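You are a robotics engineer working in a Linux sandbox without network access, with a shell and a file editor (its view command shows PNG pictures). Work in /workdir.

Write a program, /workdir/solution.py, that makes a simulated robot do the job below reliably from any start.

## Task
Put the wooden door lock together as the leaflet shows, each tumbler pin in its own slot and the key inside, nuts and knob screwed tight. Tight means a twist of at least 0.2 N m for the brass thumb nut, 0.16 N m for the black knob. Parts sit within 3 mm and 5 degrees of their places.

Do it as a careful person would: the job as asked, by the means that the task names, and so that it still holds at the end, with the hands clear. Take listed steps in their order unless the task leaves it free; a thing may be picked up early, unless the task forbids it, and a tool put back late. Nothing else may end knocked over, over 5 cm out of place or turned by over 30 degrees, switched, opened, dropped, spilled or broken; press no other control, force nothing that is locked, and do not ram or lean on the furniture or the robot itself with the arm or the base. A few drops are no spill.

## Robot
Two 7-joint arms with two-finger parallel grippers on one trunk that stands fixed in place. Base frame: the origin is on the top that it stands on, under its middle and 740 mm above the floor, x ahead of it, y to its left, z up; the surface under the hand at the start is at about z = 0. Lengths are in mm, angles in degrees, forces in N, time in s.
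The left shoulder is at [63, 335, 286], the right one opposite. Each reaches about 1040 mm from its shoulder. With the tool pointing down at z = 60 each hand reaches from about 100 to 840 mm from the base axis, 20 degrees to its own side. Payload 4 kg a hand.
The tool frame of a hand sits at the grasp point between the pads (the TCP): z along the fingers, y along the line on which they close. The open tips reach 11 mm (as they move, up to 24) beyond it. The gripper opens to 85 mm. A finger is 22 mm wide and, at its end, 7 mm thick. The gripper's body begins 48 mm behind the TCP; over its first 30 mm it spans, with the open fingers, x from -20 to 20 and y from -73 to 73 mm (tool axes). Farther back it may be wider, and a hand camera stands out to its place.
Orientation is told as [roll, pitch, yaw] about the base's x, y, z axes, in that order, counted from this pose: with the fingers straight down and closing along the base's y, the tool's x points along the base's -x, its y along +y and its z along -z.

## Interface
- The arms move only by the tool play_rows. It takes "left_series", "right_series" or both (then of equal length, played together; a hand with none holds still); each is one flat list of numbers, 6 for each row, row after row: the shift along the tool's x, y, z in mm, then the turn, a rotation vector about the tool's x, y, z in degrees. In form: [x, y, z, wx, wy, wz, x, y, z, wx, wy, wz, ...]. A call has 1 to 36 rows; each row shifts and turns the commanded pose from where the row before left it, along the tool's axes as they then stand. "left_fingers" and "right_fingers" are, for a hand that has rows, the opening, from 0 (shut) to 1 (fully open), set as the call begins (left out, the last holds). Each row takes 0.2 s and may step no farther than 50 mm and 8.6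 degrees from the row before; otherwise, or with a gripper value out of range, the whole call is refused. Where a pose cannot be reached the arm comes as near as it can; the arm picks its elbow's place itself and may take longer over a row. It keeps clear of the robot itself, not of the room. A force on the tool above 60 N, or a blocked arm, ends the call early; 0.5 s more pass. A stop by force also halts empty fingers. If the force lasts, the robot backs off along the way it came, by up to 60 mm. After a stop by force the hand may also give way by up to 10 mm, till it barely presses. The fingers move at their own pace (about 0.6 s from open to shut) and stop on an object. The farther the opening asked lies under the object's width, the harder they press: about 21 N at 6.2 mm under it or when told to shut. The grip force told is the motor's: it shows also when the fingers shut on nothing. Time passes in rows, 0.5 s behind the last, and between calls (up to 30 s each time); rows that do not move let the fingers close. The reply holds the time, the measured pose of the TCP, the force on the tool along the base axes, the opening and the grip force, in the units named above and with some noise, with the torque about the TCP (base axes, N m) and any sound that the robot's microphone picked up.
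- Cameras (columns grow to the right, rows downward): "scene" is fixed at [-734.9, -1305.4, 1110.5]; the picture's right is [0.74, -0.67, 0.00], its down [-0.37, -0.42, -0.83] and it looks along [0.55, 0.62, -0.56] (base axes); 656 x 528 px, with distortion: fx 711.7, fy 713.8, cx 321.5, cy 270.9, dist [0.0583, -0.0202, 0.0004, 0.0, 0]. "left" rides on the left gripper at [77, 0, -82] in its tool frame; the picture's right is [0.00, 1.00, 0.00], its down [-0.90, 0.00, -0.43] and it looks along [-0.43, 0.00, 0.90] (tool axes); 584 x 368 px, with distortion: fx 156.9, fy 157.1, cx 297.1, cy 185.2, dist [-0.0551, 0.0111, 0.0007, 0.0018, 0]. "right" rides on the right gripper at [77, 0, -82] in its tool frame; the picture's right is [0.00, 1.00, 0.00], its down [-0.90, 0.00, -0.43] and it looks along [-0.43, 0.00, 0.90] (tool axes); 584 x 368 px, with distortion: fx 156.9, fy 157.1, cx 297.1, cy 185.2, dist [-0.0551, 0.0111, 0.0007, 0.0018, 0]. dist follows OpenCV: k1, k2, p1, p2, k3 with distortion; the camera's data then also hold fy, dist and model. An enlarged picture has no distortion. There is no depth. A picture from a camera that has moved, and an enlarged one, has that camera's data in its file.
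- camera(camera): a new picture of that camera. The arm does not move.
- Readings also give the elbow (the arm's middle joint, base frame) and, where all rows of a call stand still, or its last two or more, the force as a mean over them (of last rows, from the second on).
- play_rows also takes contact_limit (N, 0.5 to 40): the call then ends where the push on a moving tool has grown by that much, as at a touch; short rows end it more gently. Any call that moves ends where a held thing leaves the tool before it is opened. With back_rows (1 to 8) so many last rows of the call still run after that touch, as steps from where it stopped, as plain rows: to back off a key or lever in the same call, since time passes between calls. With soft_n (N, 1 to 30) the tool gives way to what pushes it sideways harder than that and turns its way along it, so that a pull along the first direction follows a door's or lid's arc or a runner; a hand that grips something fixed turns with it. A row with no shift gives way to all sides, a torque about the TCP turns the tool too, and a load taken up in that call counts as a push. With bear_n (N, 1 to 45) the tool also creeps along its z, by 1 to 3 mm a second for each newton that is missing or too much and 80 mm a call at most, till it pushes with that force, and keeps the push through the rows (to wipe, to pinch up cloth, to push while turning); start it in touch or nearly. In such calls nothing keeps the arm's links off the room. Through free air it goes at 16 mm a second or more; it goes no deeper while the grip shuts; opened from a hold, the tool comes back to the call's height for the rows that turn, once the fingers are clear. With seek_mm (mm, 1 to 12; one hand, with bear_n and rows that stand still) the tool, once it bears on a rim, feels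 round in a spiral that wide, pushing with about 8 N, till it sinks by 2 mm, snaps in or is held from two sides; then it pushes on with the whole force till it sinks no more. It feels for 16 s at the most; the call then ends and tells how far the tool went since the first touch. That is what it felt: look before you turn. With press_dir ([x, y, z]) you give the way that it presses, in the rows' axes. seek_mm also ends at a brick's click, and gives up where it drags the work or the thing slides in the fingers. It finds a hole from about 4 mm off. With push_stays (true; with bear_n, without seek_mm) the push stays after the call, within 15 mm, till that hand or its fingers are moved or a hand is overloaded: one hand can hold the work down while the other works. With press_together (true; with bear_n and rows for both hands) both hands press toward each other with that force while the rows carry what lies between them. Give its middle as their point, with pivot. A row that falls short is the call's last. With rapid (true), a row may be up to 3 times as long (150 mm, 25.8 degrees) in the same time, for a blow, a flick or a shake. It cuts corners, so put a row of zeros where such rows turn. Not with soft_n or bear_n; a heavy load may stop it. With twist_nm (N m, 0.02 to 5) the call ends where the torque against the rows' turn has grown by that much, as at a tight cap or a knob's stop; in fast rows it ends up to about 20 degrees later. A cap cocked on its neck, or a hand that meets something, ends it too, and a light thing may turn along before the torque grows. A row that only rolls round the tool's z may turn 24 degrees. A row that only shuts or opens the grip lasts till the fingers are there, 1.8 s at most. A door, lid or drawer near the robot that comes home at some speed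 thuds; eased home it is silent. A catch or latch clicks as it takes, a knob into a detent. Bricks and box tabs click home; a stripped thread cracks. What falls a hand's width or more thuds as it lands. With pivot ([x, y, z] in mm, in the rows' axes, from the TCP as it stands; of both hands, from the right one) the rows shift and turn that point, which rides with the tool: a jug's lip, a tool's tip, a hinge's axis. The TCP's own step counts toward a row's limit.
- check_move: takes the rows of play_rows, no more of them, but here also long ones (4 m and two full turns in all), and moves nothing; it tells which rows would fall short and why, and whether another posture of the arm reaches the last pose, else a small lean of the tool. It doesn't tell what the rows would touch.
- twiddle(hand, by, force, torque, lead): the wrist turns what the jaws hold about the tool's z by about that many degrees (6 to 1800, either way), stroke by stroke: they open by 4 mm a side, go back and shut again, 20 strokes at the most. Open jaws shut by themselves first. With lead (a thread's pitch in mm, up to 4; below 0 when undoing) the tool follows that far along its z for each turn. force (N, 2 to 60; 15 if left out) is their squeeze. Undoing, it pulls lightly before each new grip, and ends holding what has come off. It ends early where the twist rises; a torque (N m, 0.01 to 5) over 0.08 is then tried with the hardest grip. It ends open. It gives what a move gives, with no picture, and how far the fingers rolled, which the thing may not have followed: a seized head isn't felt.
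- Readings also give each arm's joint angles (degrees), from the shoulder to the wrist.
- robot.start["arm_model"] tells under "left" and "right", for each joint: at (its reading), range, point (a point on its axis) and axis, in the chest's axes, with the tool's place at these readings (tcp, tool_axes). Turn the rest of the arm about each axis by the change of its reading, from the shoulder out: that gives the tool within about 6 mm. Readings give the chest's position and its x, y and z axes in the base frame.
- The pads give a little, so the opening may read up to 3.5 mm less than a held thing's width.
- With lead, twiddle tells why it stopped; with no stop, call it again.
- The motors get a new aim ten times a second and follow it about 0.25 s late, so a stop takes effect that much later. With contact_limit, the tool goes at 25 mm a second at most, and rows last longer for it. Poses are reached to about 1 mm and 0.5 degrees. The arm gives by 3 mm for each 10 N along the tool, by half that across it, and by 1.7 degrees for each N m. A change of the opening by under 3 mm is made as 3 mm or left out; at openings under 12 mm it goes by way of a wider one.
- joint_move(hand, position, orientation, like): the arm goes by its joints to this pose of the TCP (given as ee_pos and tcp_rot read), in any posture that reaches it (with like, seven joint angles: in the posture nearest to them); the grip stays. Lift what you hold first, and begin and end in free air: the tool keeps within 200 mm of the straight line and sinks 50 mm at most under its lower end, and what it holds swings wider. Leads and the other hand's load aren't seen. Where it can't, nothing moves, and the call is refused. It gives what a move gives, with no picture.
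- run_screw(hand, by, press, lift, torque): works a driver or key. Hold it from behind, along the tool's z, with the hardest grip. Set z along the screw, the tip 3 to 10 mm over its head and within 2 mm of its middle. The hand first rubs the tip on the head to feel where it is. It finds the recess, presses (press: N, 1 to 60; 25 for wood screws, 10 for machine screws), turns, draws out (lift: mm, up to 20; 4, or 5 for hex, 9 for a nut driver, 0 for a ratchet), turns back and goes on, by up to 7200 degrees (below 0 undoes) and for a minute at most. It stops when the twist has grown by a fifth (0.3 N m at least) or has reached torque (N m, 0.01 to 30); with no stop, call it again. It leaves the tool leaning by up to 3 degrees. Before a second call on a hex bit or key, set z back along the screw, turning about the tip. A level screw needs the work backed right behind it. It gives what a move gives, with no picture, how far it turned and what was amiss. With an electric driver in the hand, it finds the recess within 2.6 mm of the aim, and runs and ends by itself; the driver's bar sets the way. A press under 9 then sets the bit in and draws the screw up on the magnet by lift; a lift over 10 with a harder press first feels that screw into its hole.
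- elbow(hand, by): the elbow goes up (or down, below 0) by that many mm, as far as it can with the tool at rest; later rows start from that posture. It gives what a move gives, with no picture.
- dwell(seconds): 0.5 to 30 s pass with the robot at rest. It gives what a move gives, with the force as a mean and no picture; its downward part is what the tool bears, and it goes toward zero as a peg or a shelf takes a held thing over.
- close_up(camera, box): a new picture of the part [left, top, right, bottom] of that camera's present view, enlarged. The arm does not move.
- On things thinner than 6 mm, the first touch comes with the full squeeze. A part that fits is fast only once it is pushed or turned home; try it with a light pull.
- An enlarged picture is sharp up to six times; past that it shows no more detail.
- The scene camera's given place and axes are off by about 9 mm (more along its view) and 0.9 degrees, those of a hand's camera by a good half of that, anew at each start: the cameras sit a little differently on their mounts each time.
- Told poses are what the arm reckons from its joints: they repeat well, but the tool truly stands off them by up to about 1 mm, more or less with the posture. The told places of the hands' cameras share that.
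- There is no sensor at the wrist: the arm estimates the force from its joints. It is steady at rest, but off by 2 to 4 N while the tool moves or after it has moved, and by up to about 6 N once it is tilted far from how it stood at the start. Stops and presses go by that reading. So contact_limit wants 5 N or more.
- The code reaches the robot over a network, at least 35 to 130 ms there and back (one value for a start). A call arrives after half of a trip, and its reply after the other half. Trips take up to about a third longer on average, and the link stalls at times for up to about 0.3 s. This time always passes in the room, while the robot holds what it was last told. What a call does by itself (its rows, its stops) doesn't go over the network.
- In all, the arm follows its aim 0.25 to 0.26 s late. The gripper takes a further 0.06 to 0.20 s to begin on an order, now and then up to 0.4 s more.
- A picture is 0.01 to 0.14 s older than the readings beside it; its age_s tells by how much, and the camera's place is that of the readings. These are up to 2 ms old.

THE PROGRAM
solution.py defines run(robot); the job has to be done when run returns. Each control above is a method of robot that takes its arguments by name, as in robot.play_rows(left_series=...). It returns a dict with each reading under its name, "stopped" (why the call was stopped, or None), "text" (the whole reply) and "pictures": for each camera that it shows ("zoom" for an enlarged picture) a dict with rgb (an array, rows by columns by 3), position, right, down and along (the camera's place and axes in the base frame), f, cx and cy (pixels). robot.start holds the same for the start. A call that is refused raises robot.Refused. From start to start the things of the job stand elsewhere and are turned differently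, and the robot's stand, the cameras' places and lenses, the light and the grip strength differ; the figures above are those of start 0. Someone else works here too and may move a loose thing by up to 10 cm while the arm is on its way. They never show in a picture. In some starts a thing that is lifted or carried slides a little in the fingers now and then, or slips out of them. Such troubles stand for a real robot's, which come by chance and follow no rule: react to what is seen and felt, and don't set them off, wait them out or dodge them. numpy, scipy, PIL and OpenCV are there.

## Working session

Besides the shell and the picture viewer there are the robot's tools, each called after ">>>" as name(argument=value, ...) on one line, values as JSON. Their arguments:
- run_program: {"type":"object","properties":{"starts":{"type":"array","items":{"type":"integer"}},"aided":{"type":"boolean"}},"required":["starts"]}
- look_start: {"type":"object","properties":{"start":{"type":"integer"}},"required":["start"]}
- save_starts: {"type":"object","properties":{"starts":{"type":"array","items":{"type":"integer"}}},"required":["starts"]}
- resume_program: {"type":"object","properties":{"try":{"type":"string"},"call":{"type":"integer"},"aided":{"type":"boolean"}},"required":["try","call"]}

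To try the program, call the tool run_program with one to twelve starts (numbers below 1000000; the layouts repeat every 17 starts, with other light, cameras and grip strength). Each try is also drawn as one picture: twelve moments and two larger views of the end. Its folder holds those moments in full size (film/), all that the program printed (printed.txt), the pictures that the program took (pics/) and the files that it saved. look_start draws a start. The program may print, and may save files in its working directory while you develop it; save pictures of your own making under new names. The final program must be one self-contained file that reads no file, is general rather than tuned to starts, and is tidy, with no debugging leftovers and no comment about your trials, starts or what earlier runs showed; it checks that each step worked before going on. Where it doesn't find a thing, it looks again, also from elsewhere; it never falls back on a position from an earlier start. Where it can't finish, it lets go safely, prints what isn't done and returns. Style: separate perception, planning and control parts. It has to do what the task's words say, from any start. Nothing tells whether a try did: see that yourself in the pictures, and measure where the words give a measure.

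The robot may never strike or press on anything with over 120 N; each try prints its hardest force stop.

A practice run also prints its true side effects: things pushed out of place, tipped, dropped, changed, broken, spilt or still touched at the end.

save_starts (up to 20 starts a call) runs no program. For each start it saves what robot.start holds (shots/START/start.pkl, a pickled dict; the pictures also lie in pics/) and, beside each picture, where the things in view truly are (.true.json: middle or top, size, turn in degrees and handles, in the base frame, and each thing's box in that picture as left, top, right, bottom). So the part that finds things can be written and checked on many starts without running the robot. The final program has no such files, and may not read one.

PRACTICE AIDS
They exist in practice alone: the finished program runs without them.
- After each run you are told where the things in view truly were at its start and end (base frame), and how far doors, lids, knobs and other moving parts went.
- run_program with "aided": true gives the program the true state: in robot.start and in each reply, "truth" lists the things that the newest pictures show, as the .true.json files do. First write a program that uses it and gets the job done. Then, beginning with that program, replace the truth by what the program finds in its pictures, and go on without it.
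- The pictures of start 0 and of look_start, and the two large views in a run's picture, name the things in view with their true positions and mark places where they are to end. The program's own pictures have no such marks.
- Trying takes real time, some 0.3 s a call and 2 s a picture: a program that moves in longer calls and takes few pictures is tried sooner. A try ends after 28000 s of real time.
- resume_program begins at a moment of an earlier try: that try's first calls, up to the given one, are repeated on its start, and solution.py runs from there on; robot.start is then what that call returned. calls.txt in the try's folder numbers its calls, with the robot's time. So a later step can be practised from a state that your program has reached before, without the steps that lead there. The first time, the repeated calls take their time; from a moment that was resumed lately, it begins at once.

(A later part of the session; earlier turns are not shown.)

```bash
cd /workdir; cat src/c_planning.py
```

```text
# ======================================================================================
# Planning
# ======================================================================================

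TOOL_DOWN = spin(Y, 180)
CAMERA_PLACE = np.array([77.0, 0.0, -82.0])
SIGHT_LINE = np.array([-0.17, 0.0, 0.985])
TILTS = (0, 12, -12, 25, -25, 35, 45, 55, 63)
HOVER = 65.0
CLEAR_OF_STUDS = 92.0
FAR_STRETCH = 685.0

# A way for a hand to get at a part: the part's pose, the tool's pose on it, how far the fingers open,
# the height and posture from which the tool comes down, and how far it can turn the part to each side.
Access = namedtuple("Access", "cost pose hold opening rise posture sweep")
# A move of a part by one hand, to its seat or, if that is None, to another place on the bench.
Transfer = namedtuple("Transfer", "cost side part width pick put seat")


@dataclass(eq=False)
class Grasp:
    """A hand, its tool's pose in a part's frame, and the part's width between the fingers."""
    side: str
    hold: np.ndarray
    width: float
    cost: float


class Kinematics:
    """One arm's joints: where they put the tool and the links, and which angles reach a pose."""

    UPPER_ARM, FOREARM, HAND = 420.8, 314.3, 309.5
    LIMITS = np.array([170, 122, 170, 143, 170, 113, 166])
    LINK_RADIUS = 46.0

    def __init__(self, start, side):
        model, chest = start["arm_model"][side], shift(*start["chest position"])
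        chest[:3, :3] = np.transpose(start["chest axes"])
        self.sign = 1 if side == "left" else -1
        self.rest = np.array(model["at"], float)
        self.pivots = carry(chest, model["point"])
        self.axes = np.array(model["axis"]) @ chest[:3, :3].T
        self.axes /= norm(self.axes, axis=1, keepdims=True)
        self.tool = chest @ shift(*model["tcp"])
        self.tool[:3, :3] = Rotation.from_matrix(chest[:3, :3] @ np.transpose(model["tool_axes"])).as_matrix()
        self.shoulder = carry(chest, (60.0, 330.0 * self.sign, 0.0))

    def chain(self, joints):
        """The tool's pose, and each joint's pivot and axis."""
        pose, pivots, axes = np.eye(4), [], []
        for pivot, axis, angle in zip(self.pivots, self.axes, joints - self.rest):
            pivots.append(carry(pose, pivot))
            axes.append(pose[:3, :3] @ axis)
            step = spin(axis, angle)
            step[:3, 3] = pivot - step[:3, :3] @ pivot
            pose = pose @ step
        return pose @ self.tool, np.array(pivots), np.array(axes)

    def forward(self, joints):
        return self.chain(joints)[0]

    def body(self, joints):
        """Points along the middle of the arm from the shoulder on; the last three are in the hand."""
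        tool, pivots, _ = self.chain(joints)
        knots = [self.shoulder, pivots[3], carry(tool, -self.HAND * Z), carry(tool, -175 * Z)]
        links = [np.linspace(a, b, n + 1)[1:] for a, b, n in zip(knots, knots[1:], (9, 7, 3))]
        return np.concatenate(links + [carry(tool, [(0, 0, -100), (70, 0, -120), (0, 0, -30)])])

    def follow(self, joints, tool):
        """The joints after the least change that brings the tool to a nearby pose."""
        for _ in range(2):
            now, pivots, axes = self.chain(joints)
            error = np.r_[place_of(tool) - place_of(now), to_twist(tool @ inv(now))[3:]]
            slopes = np.r_[np.radians(np.cross(axes, place_of(now) - pivots)).T, axes.T]
            joints = joints + slopes.T @ np.linalg.solve(slopes @ slopes.T + 1e-4 * np.eye(6), error)
        return joints

    def stretch(self, tool):
        return norm(carry(tool, -self.HAND * Z) - self.shoulder)

    def reaches(self, tool):
        return 258 < self.stretch(tool) < 724

    def drawn_in(self, tool):
        """The pose, shifted towards the shoulder as far as is needed to ease a stretched arm."""
        way = (self.shoulder - carry(tool, -self.HAND * Z)) * (1, 1, 0)
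        return shift(*way / norm(way) * max(0.0, self.stretch(tool) - FAR_STRETCH)) @ tool

    def inverse(self, tool, swivel=0.0):
        """Joint angles with the elbow up, or swung aside by `swivel`. None if they are out of range."""
        if not self.reaches(tool):
            return None
        line, length = carry(tool, -self.HAND * Z) - self.shoulder, self.stretch(tool)
        way = line / length
        up = spin(way, swivel)[:3, :3] @ (Z - way * way[2]) / np.hypot(*way[:2])
        along = (self.UPPER_ARM ** 2 - self.FOREARM ** 2 + length ** 2) / (2 * length)
        elbow = along * way + np.sqrt(self.UPPER_ARM ** 2 - along ** 2) * up
        ahead = 1 if elbow[:2] @ line[:2] >= 0 else -1
        q1 = np.degrees(np.arctan2(ahead * elbow[1], ahead * elbow[0]))
        q2 = ahead * np.degrees(np.arccos(elbow[2] / self.UPPER_ARM))
        frame = (spin(Z, q1) @ spin(Y, q2))[:3, :3]
        forearm = frame.T @ (line - elbow) / self.FOREARM
        q3, q4 = np.degrees([np.arctan2(forearm[1], forearm[0]), np.arccos(forearm[2])])
        wrist = (frame @ (spin(Z, q3) @ spin(Y, q4))[:3, :3]).T @ tool[:3, :3] * (-1, -1, 1)
        q5, q6, q7 = np.degrees([np.arctan2(wrist[1, 2], wrist[0, 2]), np.arccos(np.clip(wrist[2, 2], -1, 1)),
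                                 np.arctan2(wrist[2, 1], -wrist[2, 0])])
        if abs(q5) > 120:
            q5, q6, q7 = wrap(q5 + 180), -q6, wrap(q7 + 180)
        joints = np.array([-self.sign * q1, q2, self.sign * q3, q4, self.sign * q5, q6, self.sign * q7])
        return joints if (np.abs(joints) < self.LIMITS).all() else None

    def raised(self, joints, height):
        """The arm tipped up at the shoulder, so that its wrist rises by about that much."""
        angle = min(np.degrees(height / self.stretch(self.forward(joints))), 45.0)
        return np.clip(joints + angle * np.array([0, -1, 0, 0, 0, 1, 0]), -self.LIMITS, self.LIMITS)


@functools.lru_cache(maxsize=None)
def hand_skin(opening):
    return np.r_[hand_shape(opening).skin, CAMERA_CASE.skin]


def clearance(points, obstacles, cap=40.0, floor=0.0):
    """The least distance from the points to the floor and the (shape, pose) obstacles, up to `cap`."""
    least = min(cap, points[:, 2].min() - floor)
    low, high = points.min(0) - cap, points.max(0) + cap
    for shape, pose in obstacles:
        corners = carry(pose, shape.corners)
        if (corners.min(0) < high).all() and (corners.max(0) > low).all():
            local = carry(inv(pose), points)
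            near = ((local > shape.low - max(least, 0)) & (local < shape.high + max(least, 0))).all(1)
            if near.any():
                least = min(least, shape.distance(local[near]).min())
    return least


class Room:
    """What an arm has to keep clear of: things that stand about, the trunk and the other arm."""

    def __init__(self, kinematics, things, other_arm):
        self.kinematics, self.things, self.other_arm = kinematics, things, other_arm

    def hand_clearance(self, tool, opening, load=None):
        """How free the hand is, and the points of its load, given in the tool's frame."""
        points = hand_skin(round(opening))
        return clearance(carry(tool, points if load is None else np.r_[points, load]), self.things + TRUNK)

    def arm_clearance(self, joints):
        body, radius = self.kinematics.body(joints), self.kinematics.LINK_RADIUS
        apart = norm(body[:, None] - self.other_arm, axis=2).min() - 2 * radius - 50
        return min(apart, min(clearance(body[:-3], self.things, 90), clearance(body[4:-3], TRUNK, 90)) - radius)

    def gap_for_fingers(self, tool, opening, things):
        """Like hand_clearance, but for narrow places, where thin things count too."""
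        hand, back = hand_shape(round(opening)), inv(tool)
        near = [carry(back @ pose, shape.skin) for shape, pose in things
                if shape.radius < 300 and shape.distance(carry(inv(pose), [place_of(tool)]))[0] < 110]
        gap = clearance(carry(tool, hand_skin(round(opening))), things + TRUNK, 12)
        return min([gap] + [hand.distance(points[norm(points, axis=1) < 120]).min(initial=gap) for points in near])

    def within_limits(self, joints, tool):
        return (self.kinematics.reaches(tool) and (np.abs(joints) < self.kinematics.LIMITS).all()
                and self.arm_clearance(joints) > 12)

    def access(self, kind, grasp, pose, rise, extras, turning=False):
        """How the hand comes straight down to hold a part at this pose, or None if it can't."""
        tool, hover = pose @ grasp.hold, lifted(pose @ grasp.hold, rise)
        posture = self.posture(hover) if self.kinematics.reaches(tool) else None
        if posture is None:
            return None
        low = self.kinematics.follow(self.kinematics.follow(posture, lifted(tool, rise / 2)), tool)
        if not self.within_limits(low, tool) or self.hand_clearance(hover, min(grasp.width + extras[0], 85)) < 8:
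            return None
        things = self.things + [(kind.shape, pose)]
        for extra in extras:
            opening = min(grasp.width + extra, 85)
            gap = min(self.gap_for_fingers(lifted(tool, up), opening, things) for up in (0, 12, 30))
            if gap > min(1.9, extra / 2 - 0.4) and clearance(carry(tool, hand_skin(round(opening))), TRUNK[:1], 12) > 1.9:
                break
        else:
            return None
        stretch = self.kinematics.stretch(tool)
        cost = (extras[0] - extra) / 4 + max(0, stretch - FAR_STRETCH, 290 - stretch) / 8 + max(0, abs(low[6]) - 120) / 15
        sweep = None
        if turning:
            sweep = [self.sweep(low, tool, place_of(pose), opening, way) for way in (1, -1)]
            if min(sweep) < 24:
                return None
            cost += 4000 / sum(sweep)
        return Access(cost + grasp.cost, pose, grasp.hold, opening, rise, posture, sweep)

    def sweep(self, joints, tool, point, opening, way):
        """How far the tool can turn about the upright through a point, anticlockwise for way = 1."""
        for angle in range(12, 121, 12):
            turned = about(point, way * angle) @ tool
            joints = self.kinematics.follow(joints, turned)
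            if not self.within_limits(joints, turned) or self.hand_clearance(turned, opening) < 1.9:
                return angle - 12
        return angle

    def posture(self, tool):
        """Joint angles that put the tool there with the arm's links clear, or None."""
        if self.kinematics.reaches(tool):
            for swivel in (0, 12, -12, 25, -25, 40, -40):
                joints = self.kinematics.inverse(tool, swivel)
                if joints is not None and self.arm_clearance(joints) > 15:
                    return joints
        return None

    def parking(self, keep_from):
        """A high posture close to the shoulder, as far from the given points as the room allows."""
        def worth(joints):
            gap = norm(keep_from[:, :2] - self.kinematics.forward(joints)[:2, 3], axis=1).min()
            return min(self.arm_clearance(joints), 25) * 100 + min(gap, 320) - 0.3 * abs(joints[0])

        return max((np.array([-outward, -5, 0, 95, 0, 90, 0.0]) for outward in (-15, 0, 20, 40, 60, 80)), key=worth)

    def viewpoints(self, target, distance, joints_now, yaws=range(0, 360, 30), aside=0.0):
        """Postures from which the camera has the target in clear view, as (cost, posture), the cheapest first."""
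        outward = np.cross(target - self.kinematics.shoulder, Z)
        found, patch = [], target + grid([-30, 0, 30], [-30, 0, 30], [10])
        for slant in (0, 20, -15, 35, 50):
            for yaw in yaws:
                tool = spin(outward / norm(outward), slant) @ spin(Z, yaw) @ TOOL_DOWN
                tool[:3, 3] = target - tool[:3, :3] @ (distance * SIGHT_LINE + CAMERA_PLACE + aside * Y)
                joints = self.posture(tool)
                if joints is not None and self.hand_clearance(tool, 85) > 30:
                    eye = carry(tool, CAMERA_PLACE)
                    hidden = np.any([shape.hides(carry(inv(pose), eye), carry(inv(pose), patch))
                                     for shape, pose in self.things + TRUNK if shape.radius > 200], 0).mean()
                    found.append((abs(slant) / 4 + np.abs(joints - joints_now).max() / 20 + 30 * hidden, joints))
            if slant != 0 and any(cost < 12 for cost, _ in found):
                break
        return sorted(found, key=lambda option: option[0])


class Router:
    """Finds ways between two postures that keep an arm, its hand and the hand's load clear of a room."""

    MARGIN = 15.0
    SCATTER = np.array([30, 25, 20, 25, 20, 25, 60])

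    def __init__(self, room, start, goal, opening, load=None):
        self.room, self.start, self.goal, self.opening, self.load = room, start, goal, opening, load
        self.ends = [(end, min(self.gap(end), self.MARGIN) - 1) for end in (start, goal)]
        self.random = np.random.default_rng()

    def gap(self, joints):
        tool = self.room.kinematics.forward(joints)
        return min(self.room.arm_clearance(joints), self.room.hand_clearance(tool, self.opening, self.load))

    def is_clear(self, joints):
        """Near an end of the way that is in a narrow place, less than the usual margin will do."""
        narrow = min(gap + 0.25 * np.abs(joints - end).max() for end, gap in self.ends)
        return self.gap(joints) > min(self.MARGIN, narrow)

    def advance(self, a, b):
        """The farthest posture to which the arm gets on the straight way from a to b."""
        path = np.linspace(a, b, int(np.abs((b - a) * (1, 1, 1, 1, 0.6, 0.6, 0.3)).max() / 2) + 2)[1:]
        return [a, *itertools.takewhile(self.is_clear, path)][-1]

    def joins(self, a, b):
        return self.is_clear((a + b) / 2) and np.allclose(self.advance(a, b), b)

    def ways(self):
        """Lists of postures that lead to the goal: plain ways first, then searched ones."""
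        lift, start, goal = self.room.kinematics.raised, self.start, self.goal
        plain = [[goal]] + [[lift((start + goal) / 2, height), goal] for height in (50, 110)]
        for height in (60, 130, 220):
            up, down = lift(start, height), lift(goal, height)
            plain += [[up, goal], [down, goal], [up, down, goal]]
        yield from (way for way in plain if all(map(self.joins, [start] + way, way)))
        for _ in range(4):
            if way := self.search():
                yield self.shortened(way)[1:]

    def search(self):
        """Grow a tree of clear ways from each end till the two meet. None if they don't."""
        def grow(tree, target):
            branch = min(tree, key=lambda branch: norm((branch[-1] - target) / self.SCATTER))
            reached = self.advance(branch[-1], target)
            if reached is not branch[-1]:
                tree.append(branch + [reached])
                return tree[-1]
            return None

        trees, limits = ([[self.start]], [[self.goal]]), self.room.kinematics.LIMITS - 2
        for turn in range(300):
            mine, other = trees[turn % 2], trees[1 - turn % 2]
            near = mine[self.random.integers(len(mine))][-1]
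            target = near + self.random.normal(size=7) * self.SCATTER * self.random.uniform(0.1, 1)
            branch = grow(mine, np.clip(target, -limits, limits))
            meeting = branch and grow(other, branch[-1])
            if meeting and np.allclose(meeting[-1], branch[-1]):
                return (branch + meeting[-2::-1])[::1 - 2 * (turn % 2)]
        return None

    def shortened(self, way):
        """The way without the postures that can be skipped."""
        if len(way) < 3:
            return way
        onward = next((i for i in range(len(way) - 1, 1, -1) if self.joins(way[0], way[i])), 1)
        return way[:1] + self.shortened(way[onward:])


def about(point, angle):
    """A turn about the upright through a point."""
    return shift(*point) @ spin(Z, angle) @ shift(*-np.asarray(point))


def hold_pose(grip, yaw, tilt):
    """The tool's pose in a part's frame, leaning about the closing line with the camera's side up."""
    tip = finger_reach(grip.width)
    pads = spin(Z, yaw) @ TOOL_DOWN @ spin(Y, tilt) @ shift(0, 0, 5 - tip)
    return shift(grip.x, grip.y, grip.floor - carry(pads, [(11, 0, tip), (-11, 0, tip)])[:, 2].min()) @ pads


def rolling_holds(kind, pose, rest):
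    """Ways to pinch a part as it lies and to set it down as in `rest`, the best first.

    Each is (cost, the tool's pose in the part's frame, the width, how far the part falls when let go)."""
    ups = np.array([pose[2, :3], rest[2, :3]])
    floors = (kind.shape.skin @ ups.T).min(0)
    offsets = grid(np.arange(-14.0, 14.1), [0], np.arange(-2.0, 14.1))
    holds = []
    for pinch, sign, angle in itertools.product(kind.pinches, (1, -1), range(0, 360, 5)):
        ahead = carry(spin(pinch.axis, angle), np.roll(pinch.axis, 1))
        hold = shift(*pinch.face.mean(0))
        hold[:3, :3] = np.c_[np.cross(sign * pinch.axis, ahead), sign * pinch.axis, ahead]
        tilts = np.degrees(np.arctan2(ups @ hold[:3, 0], -ups @ ahead))
        if np.abs(ups @ pinch.axis).max() > 0.45 or tilts.min() < -42 or tilts.max() > 63:
            continue
        corners = carry(hold, offsets[:, None] + [(11, 0, 0), (-11, 0, 0)])
        heights = (corners @ ups.T).min(1) - floors
        face = carry(inv(hold), pinch.face) - offsets[:, None]
        covered = ((np.abs(face[..., 0]) < 10) & (face[..., 2] < -1)).mean(1)
        fall = np.maximum(2.3 - heights[:, 1], 0)
        costs = np.where((heights[:, 0] > 2.3) & (covered > 0.25) & (fall < 5), 2 * fall - 20 * covered, np.inf)
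        best = np.argmin(costs + norm(offsets - 4 * Z, axis=1) / 20)
        if np.isfinite(costs[best]):
            hold = hold @ shift(*offsets[best]) @ shift(0, 0, -finger_reach(pinch.width))
            holds.append((costs[best] + 20 + np.abs(tilts).max() / 8, hold, pinch.width, fall[best]))
    return sorted(holds, key=lambda option: option[0])


class Planner:
    """Chooses the hand and the grasp that bring a part to its seat, or first to a better place.

    `places` gives the poses on the bench at which the part could be set down in one of its rests."""

    OPEN_TO_TAKE, OPEN_TO_LEAVE = (20, 14, 9, 6), (10, 6, 4)

    def __init__(self, rooms, joints, part, seat, lock, places):
        self.rooms, self.joints, self.part, self.kind, self.seat = rooms, joints, part, part.kind, seat
        self.goal = lock @ seat.pose
        self.places = functools.cache(lambda index: places(part, self.kind.rests[index]))
        self.grasps = [Grasp(side, hold_pose(grip, yaw, tilt), grip.width, abs(tilt) / 8)
                       for tilt in TILTS for side in rooms for grip in self.kind.grips for yaw in grip.yaws]
        self.taking, self.seating = functools.cache(self.taking), functools.cache(self.seating)

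    def best_access(self, grasp, pose, rise, extras, turning=False):
        """The best way for a grasp, among the turns that leave the part looking the same."""
        room, turned = self.rooms[grasp.side], []
        for turn in self.kind.turns if lean(pose) < 25 else (0,):
            joints = room.kinematics.inverse(pose @ spin(Z, turn) @ grasp.hold)
            if joints is not None:
                turned.append((abs(joints[6]) / 60, turn))
        options, out_of_sight = [], carry(inv(grasp.hold), self.kind.shape.middle)[0] < -20
        for effort, turn in sorted(turned):
            access = room.access(self.kind, grasp, pose @ spin(Z, turn), rise, extras, turning)
            if access:
                options.append(access._replace(cost=access.cost + effort + 2 * out_of_sight))
                if len(options) == (2 if turning else 4):
                    break
        return cheapest(options)

    def taking(self, grasp):
        upright = self.part.pose[2, 2] > 0.8
        return self.best_access(grasp, self.part.pose, self.rise(), self.OPEN_TO_TAKE) if upright else None

    def seating(self, grasp):
        rise = CLEAR_OF_STUDS - self.goal[2, 3]
        return self.best_access(grasp, self.goal, rise, self.OPEN_TO_LEAVE, self.seat.thread is not None)

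    def rise(self):
        """How far the part is lifted to come free."""
        bottom = carry(self.part.pose, self.kind.shape.skin)[:, 2].min()
        return HOVER if bottom < 5 else max(40.0, CLEAR_OF_STUDS - bottom)

    def transfer(self, grasp, pick, put, seat=None, onward=0.0):
        travel = np.abs(self.joints[grasp.side] - pick.posture).max() + np.abs(pick.posture - put.posture).max()
        return Transfer(pick.cost + put.cost + travel / 60 + onward, grasp.side, self.part, grasp.width, pick, put, seat)

    def direct(self):
        """The best transfer straight to the seat, or None."""
        options = []
        for grasp in self.grasps:
            if all(2 * grasp.cost < option.cost for option in options) and self.taking(grasp) and self.seating(grasp):
                options.append(self.transfer(grasp, self.taking(grasp), self.seating(grasp), self.seat))
        return cheapest(options)

    def resumed(self):
        """The best way to get at a part that is on its thread already, or None."""
        height = max(0.0, self.part.pose[2, 3] - self.goal[2, 3])
        for grasp in self.grasps:
            put = self.seating(grasp)
            if put:
                return self.transfer(grasp, put._replace(pose=lifted(put.pose, height), rise=put.rise - height), put, self.seat)
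        return None

    def relay(self):
        """The best transfer to a place on the bench from which the seat is in reach, or None."""
        firsts = sorted(filter(self.taking, self.grasps), key=lambda grasp: self.taking(grasp).cost)[:6]
        lasts = sorted(filter(self.seating, [grasp for grasp in self.grasps if grasp.cost < 4]),
                       key=lambda grasp: self.seating(grasp).cost)[:3]
        options = []
        for last, first in itertools.product(lasts, firsts):
            for place in self.places(0):
                put = self.best_access(first, place, HOVER, self.OPEN_TO_LEAVE[:1])
                onward = put and self.best_access(last, place, HOVER, self.OPEN_TO_TAKE[:1])
                if onward:
                    options.append(self.transfer(first, self.taking(first), put, None, onward.cost + self.seating(last).cost))
                    if len(options) == 4:
                        break
            if options:
                break
        return cheapest(options)

    def skewed(self):
        """A transfer whose fingers come at an angle to the part and turn it into line as they shut."""
        for skew, grasp in itertools.product((12, -12, 24, -24, 36, -36) * on_bench(self.kind, self.part.pose), self.grasps):
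            centre = carry(self.part.pose @ grasp.hold, finger_reach(grasp.width) * Z)
            half, whole = (about(centre, share * skew) @ self.part.pose for share in (0.5, 1))
            swept = np.concatenate([carry(pose, self.kind.shape.skin) for pose in (half, whole)]) + 5 * Z
            pick = self.best_access(grasp, whole, HOVER, (85 - grasp.width,))
            if pick and self.seating(grasp) and clearance(swept, self.rooms[grasp.side].things) > 3:
                return self.transfer(grasp, pick, self.seating(grasp), self.seat)
        return None

    def righting(self):
        """The first of the fewest transfers that stand a fallen part upright on the bench, or None."""
        return next(filter(None, (self.rolling(self.part.pose, self.rise(), steps) for steps in (1, 2, 3))), None)

    def rolling(self, pose, rise, steps):
        for index, rest in enumerate(self.kind.rests[:1 if steps == 1 else None]):
            for (cost, hold, width, fall), side in itertools.product(rolling_holds(self.kind, pose, rest), self.rooms):
                grasp = Grasp(side, hold, width, cost)
                pick = self.best_access(grasp, pose, rise, self.OPEN_TO_TAKE)
                puts = (self.best_access(grasp, lifted(place, fall), HOVER, self.OPEN_TO_LEAVE[:1])
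                        for place in self.places(index) if pick)
                for put in sorted(itertools.islice(filter(None, puts), 6), key=lambda put: put.cost):
                    if steps == 1 or self.rolling(lifted(put.pose, -fall), HOVER, steps - 1):
                        return self.transfer(grasp, pick, put)
        return None


def cheapest(options):
    return min(filter(None, options), key=lambda option: option.cost, default=None)
```

```bash
cd /workdir; cat src/d_control.py; cat src/ZZ_debug.py
```

```text
# ======================================================================================
# Control
# ======================================================================================

class Setback(Exception):
    """A step went wrong in a way that another try may mend."""


def pose_from_reading(position, angles):
    pose = shift(*position)
    pose[:3, :3] = Rotation.from_euler("xyz", angles, degrees=True).as_matrix() @ TOOL_DOWN[:3, :3]
    return pose


class Link:
    """The robot's controls, with its newest readings."""

    def __init__(self, robot):
        self.robot, self.readings = robot, dict(robot.start)

    def call(self, control, **arguments):
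        reply = getattr(self.robot, control)(**arguments)
        self.readings.update(reply)
        heard(control, reply)  #DBG
        return reply


class Arm:
    """Moves one arm and its fingers, and takes its pictures.

    Rows count from the pose last commanded, which `aim` keeps; `tool` is the measured pose."""

    def __init__(self, link, side):
        self.link, self.side = link, side
        self.kinematics = Kinematics(link.readings, side)
        self.camera = Camera(link.robot.start["pictures"][side], self.tool)
        self.aim = self.tool

    def reading(self, name):
        return self.link.readings[f"{self.side}_{name}"]

    @property
    def tool(self):
        return pose_from_reading(self.reading("ee_pos"), self.reading("tcp_rot"))

    @property
    def joints(self):
        return np.array(self.reading("joint angles"), float)

    @property
    def opening(self):
        return float(np.clip(self.reading("grip_width"), 0, 85))

    def picture(self, points=None):
        """The full view, or a close-up of the points."""
        if points is None:
            data = self.link.call("camera", camera=self.side)["pictures"][self.side]
        else:
            box = self.camera.box_around(self.tool, points)
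            data = self.link.call("close_up", camera=self.side, box=box)["pictures"]["zoom"]
        return Picture(data, self.camera, place_of(self.tool), self.opening)

    def swing_to(self, joints, tool=None):
        """Go by the joints to a posture. Tells whether the robot took the order."""
        tool = self.kinematics.forward(joints) if tool is None else tool
        angles = Rotation.from_matrix((tool @ TOOL_DOWN)[:3, :3]).as_euler("xyz", degrees=True)
        try:
            reply = self.link.call("joint_move", hand=self.side, position=place_of(tool).tolist(),
                                   orientation=angles.tolist(), like=joints.tolist())
        except self.link.robot.Refused:
            note("  REFUSED", self.joints, joints, sys.exc_info()[1])  #DBG
            return False
        self.aim = self.tool if reply["stopped"] else tool
        if reply["stopped"]:
            raise Setback(f"the {self.side} arm was stopped: {reply['stopped']}")
        return True

    def play(self, poses, opening=None, **limits):
        """Pass through the poses, a row for each. Gives the reason of a stop, or None."""
        if opening is not None:
            limits[f"{self.side}_fingers"] = float(np.clip(opening / 85, 0, 1))
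        for first in range(0, len(poses), 36):
            chunk = [self.aim] + poses[first:first + 36]
            rows = [to_twist(inv(a) @ b) for a, b in zip(chunk, chunk[1:])]
            reply = self.link.call("play_rows", **{f"{self.side}_series": np.round(rows, 4).ravel().tolist()}, **limits)
            self.aim = chunk[-1]
            if reply["stopped"] or limits.get("twist_nm"): note("  play", self.side, reply["stopped"], self.reading("wrist_force"), self.reading("ft_torque"), self.opening)  #DBG
            if reply["stopped"]:
                self.aim = self.tool
                if "on the row's line" in reply["stopped"]:
                    line = np.concatenate([between(a, b, 0.1, 0.1) for a, b in zip(chunk, chunk[1:])])
                    self.aim = line[norm(line[:, :3, 3] - place_of(self.tool), axis=1).argmin()]
                return reply["stopped"]
        return None

    def move(self, target, step=40.0):
        """Go straight to a pose through free air, and settle there. An arm stretched far is given time."""
        for _ in range(4):
            stopped = self.play(between(self.aim, target, step) + [target])
            if not stopped:
                return
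            if "blocked" not in stopped or self.kinematics.stretch(self.tool) < FAR_STRETCH:
                break
        raise Setback(f"the {self.side} arm was stopped: {stopped}")

    def home_in(self, target):
        """Like move, but by the readings, should the commanded pose have been lost track of."""
        self.move(target)
        if norm(place_of(self.tool) - place_of(target)) > 1.3:
            note("  home_in", show(inv(target) @ self.tool))  #DBG
            self.aim = self.tool
            self.move(target)

    def feel(self, target, step=5.0, force=6.0):
        """Go slowly towards a pose. Tells whether something was in the way."""
        stopped = self.play(between(self.aim, target, step) + [target], contact_limit=force)
        if stopped and "left the tool" in stopped:
            raise Setback(f"the {self.side} hand has lost what it held")
        return bool(stopped)

    def seek(self, width=3.0, force=8.0):
        """Bear down on a rim and feel round till what is held sinks in."""
        reply = self.link.call("play_rows", **{f"{self.side}_series": [0.0] * 12}, bear_n=force, seek_mm=width,
                               press_dir=(-self.aim[2, :3]).tolist())
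        note("  seek", reply["stopped"], show(shift(*place_of(self.tool) - place_of(self.aim))), self.reading("wrist_force"), [l for l in reply["text"].split("\n") if ":" not in l[:22] or "seek" in l][:3])  #DBG
        self.aim = self.tool

    def set_fingers(self, opening):
        self.play([self.aim], opening)

    def holds(self, width):
        return -5.0 < self.opening - width < 2.0

    def turn(self, point, angle, sink=0.0, **limits):
        """Turn clockwise about the upright through a point, sinking meanwhile.

        Gives how far the tool turned, and the reason of a stop or None."""
        start = self.aim
        if lean(start) < 0.05 and norm(place_of(start)[:2] - point[:2]) < 0.05:
            shares = spaced(0, 1, 23.9 / abs(angle))[1:]
            stopped = self.play([start @ shift(0, 0, sink * k) @ spin(Z, angle * k) for k in shares], **limits)
        else:
            shares = spaced(0, 1, 8.5 / abs(angle))[1:]
            stopped = self.play([lifted(about(point, -angle * k) @ start, -sink * k) for k in shares], **limits)
        return angle / 2 + wrap(heading(start @ inv(self.tool)) - angle / 2), stopped


def between(start, end, step, turn=8.0):
    """Poses along the straight way from start, which is left out, to end."""
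    twist = to_twist(inv(start) @ end)
    count = int(max(1, np.ceil(norm(twist[:3]) / step), np.ceil(norm(twist[3:]) / turn)))
    return [start @ from_twist(twist * (i + 1) / count) for i in range(count)]


import pickle, time, os, sys
np.set_printoptions(suppress=True, precision=2, linewidth=200)
_LINK = []
def note(*a):
    t = _LINK[0].readings["time_s"] if _LINK else 0
    with open("log.txt", "a") as f:
        print(f"{t:7.1f} #{_CALLS[0]}", *[np.round(x, 2) if isinstance(x, (float, np.floating)) else x for x in a], file=f)
def pack(p):
    return dict(rgb=p.rgb, f=p.lens.focal[0], cx=p.lens.centre[0], cy=p.lens.centre[1], tool=p.tool, mount=p.camera.mount, opening=p.opening)
def unpack(d):
    cam = Camera.__new__(Camera); cam.mount = d["mount"]; cam.told_mount = d["mount"]; cam.lens = Lens(d)
    e = d["tool"] @ d["mount"]
    return Picture(dict(d, position=e[:3, 3], right=e[:3, 0], down=e[:3, 1], along=e[:3, 2]), cam, d["tool"][:3, 3], d.get("opening", 85))
_N = [0]
def keep(name, pictures, **more):
    _N[0] += 1
    os.makedirs("k", exist_ok=True)
    pickle.dump(dict(more, pictures=[pack(p) for p in pictures], truth=_LINK[0].readings.get("truth")), open(f"k/{_N[0]:03d}_{name}.pkl", "wb"))
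    note("kept", f"{_N[0]:03d}_{name}")
def show(pose):
    t = to_twist(pose)
    return "[%.2f %.2f %.2f | %.2f %.2f %.2f]" % tuple(t)

_CALLS = [0]
def heard(control, reply):
    _CALLS[0] += 1
    for line in reply.get("text", "").split("\n"):
        if any(w in line.lower() for w in ("sound", "heard", "thud", "click", "crack")):
            note("  HEARD", line)

def save_state(shop, handling=None):
    os.makedirs("st", exist_ok=True)
    start = {k: v for k, v in shop.link.robot.start.items() if k != "pictures"}
    start["pictures"] = {s: dict(shop.link.robot.start["pictures"][s], rgb=np.zeros((368, 584, 0), np.uint8)) for s in shop.arms}
    d = dict(start=start, readings={k: v for k, v in shop.link.readings.items() if k != "pictures"}, lock=shop.lock, leaflet=shop.leaflet, bench=shop.bench, parks={a.side: j for a, j in shop.parks.items()},
             mounts={s: a.camera.mount for s, a in shop.arms.items()}, aims={s: a.aim for s, a in shop.arms.items()},
             parts=[(p.pose, next((i for i, s in enumerate(SEATS) if s is p.seat), None)) for p in shop.parts], calls=_CALLS[0])
    if handling:
        T = handling.transfer
        d["handling"] = (T.side, shop.parts.index(T.part), T.width, tuple(T.pick), tuple(T.put), next((i for i, s in enumerate(SEATS) if s is T.seat), None), handling.held, handling.opening)
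    pickle.dump(d, open(f"st/{_CALLS[0]:04d}{'h' if handling else ''}.pkl", "wb"))

def load_state(robot, d):
    class Proxy:
        start = d["start"]
        def __getattr__(self, name): return getattr(robot, name)
    job = Job(Proxy()); shop = job.shop
    shop.link.readings.update(d["readings"]); _CALLS[0] = d["calls"]
    shop.lock, shop.leaflet, shop.bench = d["lock"], d["leaflet"], d["bench"]
    for s, a in shop.arms.items():
        shop.parks[a], a.camera.mount, a.aim = d["parks"][s], d["mounts"][s], d["aims"][s]
    for p, (pose, i) in zip(shop.parts, d["parts"]):
        p.pose, p.seat = pose, None if i is None else SEATS[i]
    handling = None
    if "handling" in d:
        side, k, width, pick, put, i, held, opening = d["handling"]
        handling = Handling(shop, job.scout, Transfer(0, side, shop.parts[k], width, Access(*pick), Access(*put), None if i is None else SEATS[i]))
        handling.held, handling.opening = held, opening
    return job, handling
```

```bash
cd /workdir; sed -n 1,300p src/e_job.py
```

```text
# ======================================================================================
# The job
# ======================================================================================

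class Workshop:
    """What is known of the bench, and how the arms get about in it."""

    def __init__(self, robot):
        self.link = Link(robot)
        _LINK[:] = [self.link]  #DBG
        self.arms = {side: Arm(self.link, side) for side in ("left", "right")}
        self.parts = [Part(seat.kind) for kind in KINDS.values() for seat in SEATS if seat.kind is kind]
        self.lock = self.leaflet = None
        self.parks, self.bench = {}, []

    def other(self, arm):
        return next(other for other in self.arms.values() if other is not arm)

    def bodies(self, but=None):
        """The lock and the parts whose places are known."""
        parts = [(part.kind.shape, part.pose) for part in self.parts if part.pose is not None and part is not but]
        return [(LOCK, self.lock)] + parts

    def fixtures(self):
        """The leaflet and the wall behind it."""
        if self.leaflet is None:
            return []
        wall = carry(inv(self.lock), place_of(self.leaflet))[1] + LEAFLET_DEPTH
        return [(LEAFLET, self.leaflet), (Shape(boxes=[(-3e3, 3e3, wall, 3e3, 0, 3e3)]), self.lock)]

    def covers(self, but=None):
        """All that may hide something from a camera."""
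        return self.bodies(but) + self.fixtures() + TRUNK

    def room(self, arm, but=None, parked=True):
        """An arm's room, with the other arm parked, or else as it stands."""
        other = self.other(arm)
        body = other.kinematics.body(self.parks[other] if parked else other.joints)
        return Room(arm.kinematics, self.bodies(but) + self.fixtures(), body)

    def note_place(self, part, pose):
        part.pose = settled(part.kind, pose)
        if on_bench(part.kind, part.pose):
            self.bench.append(carry(part.pose, part.kind.shape.corners)[:, :2])

    def put_in(self, part, seat):
        part.pose, part.seat = self.lock @ seat.pose, seat

    def free_places(self, part, rest):
        """Poses on bare bench where a part could be set down as in `rest`, those near the lock first."""
        bench = Delaunay(np.concatenate(self.bench + [carry(self.lock, LOCK.corners)[:, :2]]))
        spots = carry(self.lock, sorted(grid(np.arange(-520, 421, 40), np.arange(-210, 271, 40), [0]), key=norm))
        yaws = [0] if part.kind.turns == ROUND and lean(rest) < 25 else range(0, 360, 45)
        things, places = self.covers(part), []
        for spot, yaw in itertools.product(spots[bench.find_simplex(spots[:, :2]) >= 0], yaws):
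            pose = shift(*spot) @ spin(Z, heading(self.lock) + yaw) @ rest
            points = carry(pose, part.kind.shape.skin)
            if (bench.find_simplex(points[:, :2]) >= 0).all() and clearance(points, things, floor=-np.inf) >= 40:
                places.append(pose)
        return places

    def travel(self, arm, joints, tool=None, load=None):
        """Take the arm to a posture along a clear way. `tool` is the exact pose to end in."""
        if tool is not None:
            joints = arm.kinematics.follow(joints, tool)
        for _ in range(3):
            for way in Router(self.room(arm, parked=False), arm.joints, joints, arm.opening, load).ways():
                stops = [(stop, None) for stop in way[:-1]] + [(way[-1], tool)]
                if len(way) > 2: note("  way", len(way))  #DBG
                reached = len(list(itertools.takewhile(lambda stop: arm.swing_to(*stop), stops)))
                if reached == len(stops):
                    return
                if reached:
                    break
        raise Setback(f"the {arm.side} arm finds no clear way")

    def is_parked(self, arm):
        return np.abs(arm.joints - self.parks[arm])[:6].max() < 8

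    def park(self, arm):
        if not self.is_parked(arm):
            self.travel(arm, np.r_[self.parks[arm][:6], np.clip(arm.joints[6], -100, 100)])

    def send(self, arm, joints, tool=None):
        """Get the other arm out of the way, and this one to a posture."""
        self.park(self.other(arm))
        self.travel(arm, joints, tool)


class Scout:
    """Takes the cameras about to find the lock and its parts."""

    SURVEYS = ((0, 0, 0), (-110, -70, 0), (110, 70, 0))

    def __init__(self, shop):
        self.shop = shop

    def get_bearings(self):
        """Find the lock and the leaflet roughly, and choose where each arm is out of the way."""
        shop = self.shop
        for _ in range(4):
            pictures = [arm.picture() for arm in shop.arms.values()]
            rough = [find_lock([picture]) for picture in pictures]
            seen = best_of(find_lock([arm.picture(surroundings(LOCK, seen.pose, 40))])
                           for arm, seen in zip(shop.arms.values(), rough) if seen.support)
            note("lock", seen.support and show(seen.pose), seen.support)  #DBG
            if seen.support > LIKELY:
                shop.lock = levelled(seen.pose)
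                shop.leaflet = find_leaflet(pictures, shop.lock)
            if shop.leaflet is not None:
                break
            for arm in shop.arms.values():
                arm.move(lifted(arm.aim @ spin(Z, -np.sign(arm.joints[6] * arm.kinematics.sign) * 60), 25))
        if shop.lock is None:
            raise Setback("the lock's base is nowhere to be seen")
        for arm in shop.arms.values():
            shop.parks[arm] = shop.room(arm, parked=False).parking(carry(shop.lock, LOCK.corners))

    def calibrate(self, arm):
        """Measure where the camera sits on the hand, by looking at the lock from several sides."""
        shop, views = self.shop, []
        wrists = np.sign(arm.joints[6]) * np.array([135, 45, -45, -135, -90, 0, 90])
        for wrist, (distance, aside) in zip(wrists, itertools.cycle(((290, 90), (240, -90), (290, -90), (240, 90)))):
            self.take_stand(carry(shop.lock, LOCK.middle), distance, [arm], wrist, aside)
            picture = arm.picture(surroundings(LOCK, shop.lock))
            seen = find_lock([picture])
            seen = fit(LOCK, seen.pose, [picture], UNBOUND) if seen.support else seen
            note("view", seen.support)  #DBG
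            if seen.support > SURE:
                views.append((picture, seen.pose))
            if len(views) == 4:
                break
        if len(views) < 2:
            raise Setback(f"the {arm.side} camera can't make out the lock")
        arm.camera.mount, shop.lock = solve_mount(arm.camera, views)
        note("MOUNT", show(inv(arm.camera.told_mount) @ arm.camera.mount), show(shop.lock))  #DBG

    def stands(self, target, distance, arms, wrist=None, aside=0.0):
        """Where a camera sees the target from, as (cost, arm, posture); if asked, with the wrist so turned."""
        options, every_yaw = [], range(0, 360, 30)
        for arm, yaws in itertools.product(arms, [every_yaw] if wrist is None else [[yaw] for yaw in every_yaw]):
            for cost, joints in self.shop.room(arm).viewpoints(target, distance, arm.joints, yaws, aside)[:1]:
                cost += 6 * self.shop.is_parked(arm) + (0 if wrist is None else abs(joints[6] - wrist) / 3)
                options.append((cost, arm, joints))
        return options

    def take_stand(self, target, distance, arms=None, wrist=None, aside=0.0):
        """Bring a camera to where it sees the target. Gives its arm."""
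        options = self.stands(target, distance, arms or self.shop.arms.values(), wrist, aside)
        if not options:
            raise Setback("no camera gets a view of the place")
        _, arm, joints = min(options, key=lambda option: option[0])
        self.shop.send(arm, joints)
        return arm

    def look_over(self, spots, half, distance):
        """Close-ups of squares of the bench around the spots."""
        pictures, spots, arms = [], list(spots), self.shop.arms.values()
        square = grid([-half, 0, half], [-half, 0, half], [0]) @ self.shop.lock[:3, :3].T
        while options := [(*option, i) for i, spot in enumerate(spots) for option in self.stands(spot, distance, arms)]:
            _, arm, joints, i = min(options, key=lambda option: option[0])
            self.shop.send(arm, joints)
            view = View(arm.camera, arm.tool, arm.opening)
            seen = [k for k, spot in enumerate(spots) if k == i or (
                norm(spot[:2] - view.eye[:2, 3]) < 0.75 * distance and view.shows(spot + 0.9 * square).all())]
            pictures += [arm.picture(spots[k] + square) for k in seen]
            spots = [spot for k, spot in enumerate(spots) if k not in seen]
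        return pictures

    def survey(self, offset=SURVEYS[0], first=False):
        """Look over the whole bench for the parts whose places aren't known. At first they are all upright."""
        shop = self.shop
        pictures = self.look_over(carry(shop.lock, grid([-560, -280, 0, 290], [-110, 180], [0]) + offset), 175, 400)
        if first and shop.leaflet is not None:
            shop.leaflet = sight_leaflet(shop.leaflet, pictures)
        plan = PlanView(pictures, shop.lock, (-720, -300), (470, 400), 2.0, shop.covers())
        keep("stock", pictures, lock=shop.lock, leaflet=shop.leaflet, low=(-720, -300), high=(470, 400))  #DBG
        for part in shop.parts if first else ():
            seen = best_of(find_parts(part.kind, plan, shop.bodies(), [UPRIGHT], 6))
            note("stock", part.kind.name, seen.support and show(seen.pose), seen.support)  #DBG
            if seen.support > SURE:
                shop.note_place(part, seen.pose)
        for part in [part for part in shop.parts if part.pose is None]:
            leads = find_parts(part.kind, plan, shop.bodies(), part.kind.rests[:1 if first else None], 8)
            for lead in distinct(leads, 60, 180)[:4]:
                if part.pose is None:
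                    self.hunt(part, place_of(lead.pose), reach=70, distance=220, views=1)

    def search_view(self, arm, part, place, reach):
        """The best sighting of a part within reach of a place, from where the arm stands."""
        kind, covers, centre = part.kind, self.shop.covers(part), shift(*place[:2])
        half, view = reach + kind.shape.radius, View(arm.camera, arm.tool, arm.opening)
        count = int(np.ceil(half / max(110, 2 * kind.shape.radius)))
        steps = (2 * np.arange(count) + 1 - count) * half / count
        tile = grid([-1, 0, 1], [-1, 0, 1], [0, 0.3]) * (half / count + 10)
        tiles = [carry(centre, tile + offset) for offset in grid(steps, steps, [0])]
        pictures = [arm.picture(tile[view.shows(tile)]) for tile in tiles if view.shows(tile).sum() > 5]
        plan = PlanView(pictures, centre, (-half, -half), (half, half), 1.5 if kind.shape.radius < 30 else 2.0, covers)
        rests = kind.rests + [lifted(rest, ledge) for ledge in LEDGES for rest in kind.rests]
        sightings = []
        keep("wide", pictures, kind=kind.name, place=place, reach=reach, others=[(s.boxes, s.drums, p) for s, p in covers])  #DBG
        for lead in distinct(find_parts(kind, plan, self.shop.bodies(part), rests, 4), 5, 25)[:6]:
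            picture = arm.picture(surroundings(kind.shape, lead.pose, 20))
            seen, bench = sight_loose(kind, lead.pose, picture, covers), np.median(list(plan.bench.values()), 0)
            sightings.append(Sighting(seen.pose, seen.support * tint_match(kind, seen.pose, picture, bench)))
            note("lead", kind.name, show(lead.pose), lead.support, "->", show(seen.pose), seen.support, sightings[-1].support)  #DBG
            keep("lead", [picture], kind=kind.name, guess=lead.pose, pose=seen.pose)  #DBG
            if sightings[-1].support > CLEAR:
                break
        return best_of(sightings)

    def hunt(self, part, place, reach=170, distance=280, views=3):
        """Look for a part around a place, from one side after another."""
        part.pose, sightings, wrist = None, [], None
        for _ in range(views):
            with contextlib.suppress(Setback):
                arm = self.take_stand(place * (1, 1, 0), distance, wrist=wrist)
                sightings.append(self.search_view(arm, part, place, reach))
                wrist = arm.joints[6]
            if best_of(sightings).support > CLEAR:
                break
            wrist = wrap((wrist or 0) + 120)
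        seen = best_of(sightings)
        note("HUNT", part.kind.name, seen.support and show(seen.pose), seen.support)  #DBG
        if seen.support > (LIKELY if seen.support and on_bench(part.kind, seen.pose) else SURE):
            self.shop.note_place(part, seen.pose)

    def find(self, seat):
        """The parts that could go in a seat and whose places are known, after as many looks as that takes."""
        def known():
            return [part for part in loose if part.pose is not None]

        loose = [part for part in self.shop.parts if part.kind is seat.kind and not part.seat]
        for offset in self.SURVEYS:
            if not known():
                self.survey(offset)
            if not known():
                self.hunt(loose[0], place_of(self.shop.lock), reach=220, distance=330)
        if not known():
            raise Setback(f"the {seat.kind.name} is nowhere to be seen")
        return known()

    def check_resting(self, arm, part):
        """Look at a part that the hand is about to take, and for it if it isn't as it was."""
        shop, known = self.shop, part.pose
        picture = arm.picture(surroundings(part.kind.shape, known))
        seen = sight_loose(part.kind, known, picture, shop.covers(part))
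        note("resting", part.kind.name, show(inv(known) @ seen.pose), seen.support)  #DBG
        keep("resting", [picture], kind=part.kind.name, guess=known, pose=seen.pose)  #DBG
        if seen.support < CLEAR:
            other = self.search_view(arm, part, place_of(known), 110)
            seen = other if other.support > seen.support + 0.05 else seen
        if seen.support < (LIKELY + SURE) / 2:
            raise Setback(f"the {part.kind.name} isn't where it was")
        shop.note_place(part, seen.pose)

    def check_held(self, arm, part, held, covers=()):
        """Look at the part in the hand. Gives its pose in the tool's frame."""
        shape = part.kind.shape
        near = shape.skin[norm(carry(held, shape.skin), axis=1) < 110]
        picture = arm.picture(carry(arm.tool @ held, grid(*zip(near.min(0) - 8, near.max(0) + 8))))
        seen = sight_held(part.kind, picture.tool @ held, [picture], covers)
        note("held", part.kind.name, show(shift(0, 0, -18) @ inv(picture.tool) @ seen.pose @ inv(held) @ shift(0, 0, 18)), seen.support, arm.opening)  #DBG
        keep("held", [picture], kind=part.kind.name, guess=picture.tool @ held, pose=seen.pose)  #DBG
        if seen.support < LIKELY:
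            raise Setback(f"the {part.kind.name} can't be made out in the hand")
        return inv(picture.tool) @ seen.pose

    def check_lock(self, arm, point, covers=()):
        """Where the lock stands as this arm reckons in its present posture, above all around a point."""
        shop = self.shop
        covers = [(part.kind.shape, part.pose) for part in shop.parts if part.seat] + list(covers)
        view = View(arm.camera, arm.tool, arm.opening)
        edges = carry(shop.lock, LOCK.edges_from(carry(inv(shop.lock), place_of(view.eye)))[0])
        edges = edges[view.shows(edges, covers)]
        picture = arm.picture(np.r_[[point], edges[np.argsort(norm(edges - point, axis=1))[:250]]])
        frame = shift(*point) @ spin(Z, heading(shop.lock))
        seen = fit(LOCK, shop.lock, [picture], FIXED, (2.5, 1.5, 0.8, 0.5), covers, frame)
        note("lockfit", show(inv(shop.lock) @ seen.pose), seen.support)  #DBG
        keep("lockfit", [picture], guess=shop.lock, pose=seen.pose, covers=[(s.boxes, s.drums, p) for s, p in covers])  #DBG
        return seen.pose if seen.support > LIKELY else shop.lock

    def check_seated(self, arm, part, seat, lock):
        """Look at a part in a seat. Gives how far it is off, or None if it isn't seen there."""
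        goal = lock @ seat.pose
        picture = arm.picture(surroundings(part.kind.shape, goal))
        seen = sight_seated(seat, goal, picture, self.shop.bodies(part))
        note("CHECK", part.kind.name, show(inv(goal) @ seen.pose), seen.support)  #DBG
        keep("check", [picture], kind=part.kind.name, guess=goal, pose=seen.pose)  #DBG
        return seat_error(part.kind, seen.pose, goal) if seen.support > LIKELY else None

    def review(self):
        """Look over the parts that are in and in sight. Those that are found elsewhere count as loose again."""
        shop, middle = self.shop, carry(self.shop.lock, (0, 0, 45))
        arm = self.take_stand(middle, 240)
        view, lock, doubtful = View(arm.camera, arm.tool, arm.opening), self.check_lock(arm, middle), []
        for part in [part for part in shop.parts if part.seat]:
            if view.shows(carry(part.pose, part.kind.shape.core + 2 * Z), shop.bodies(part)).mean() > 0.15:
```

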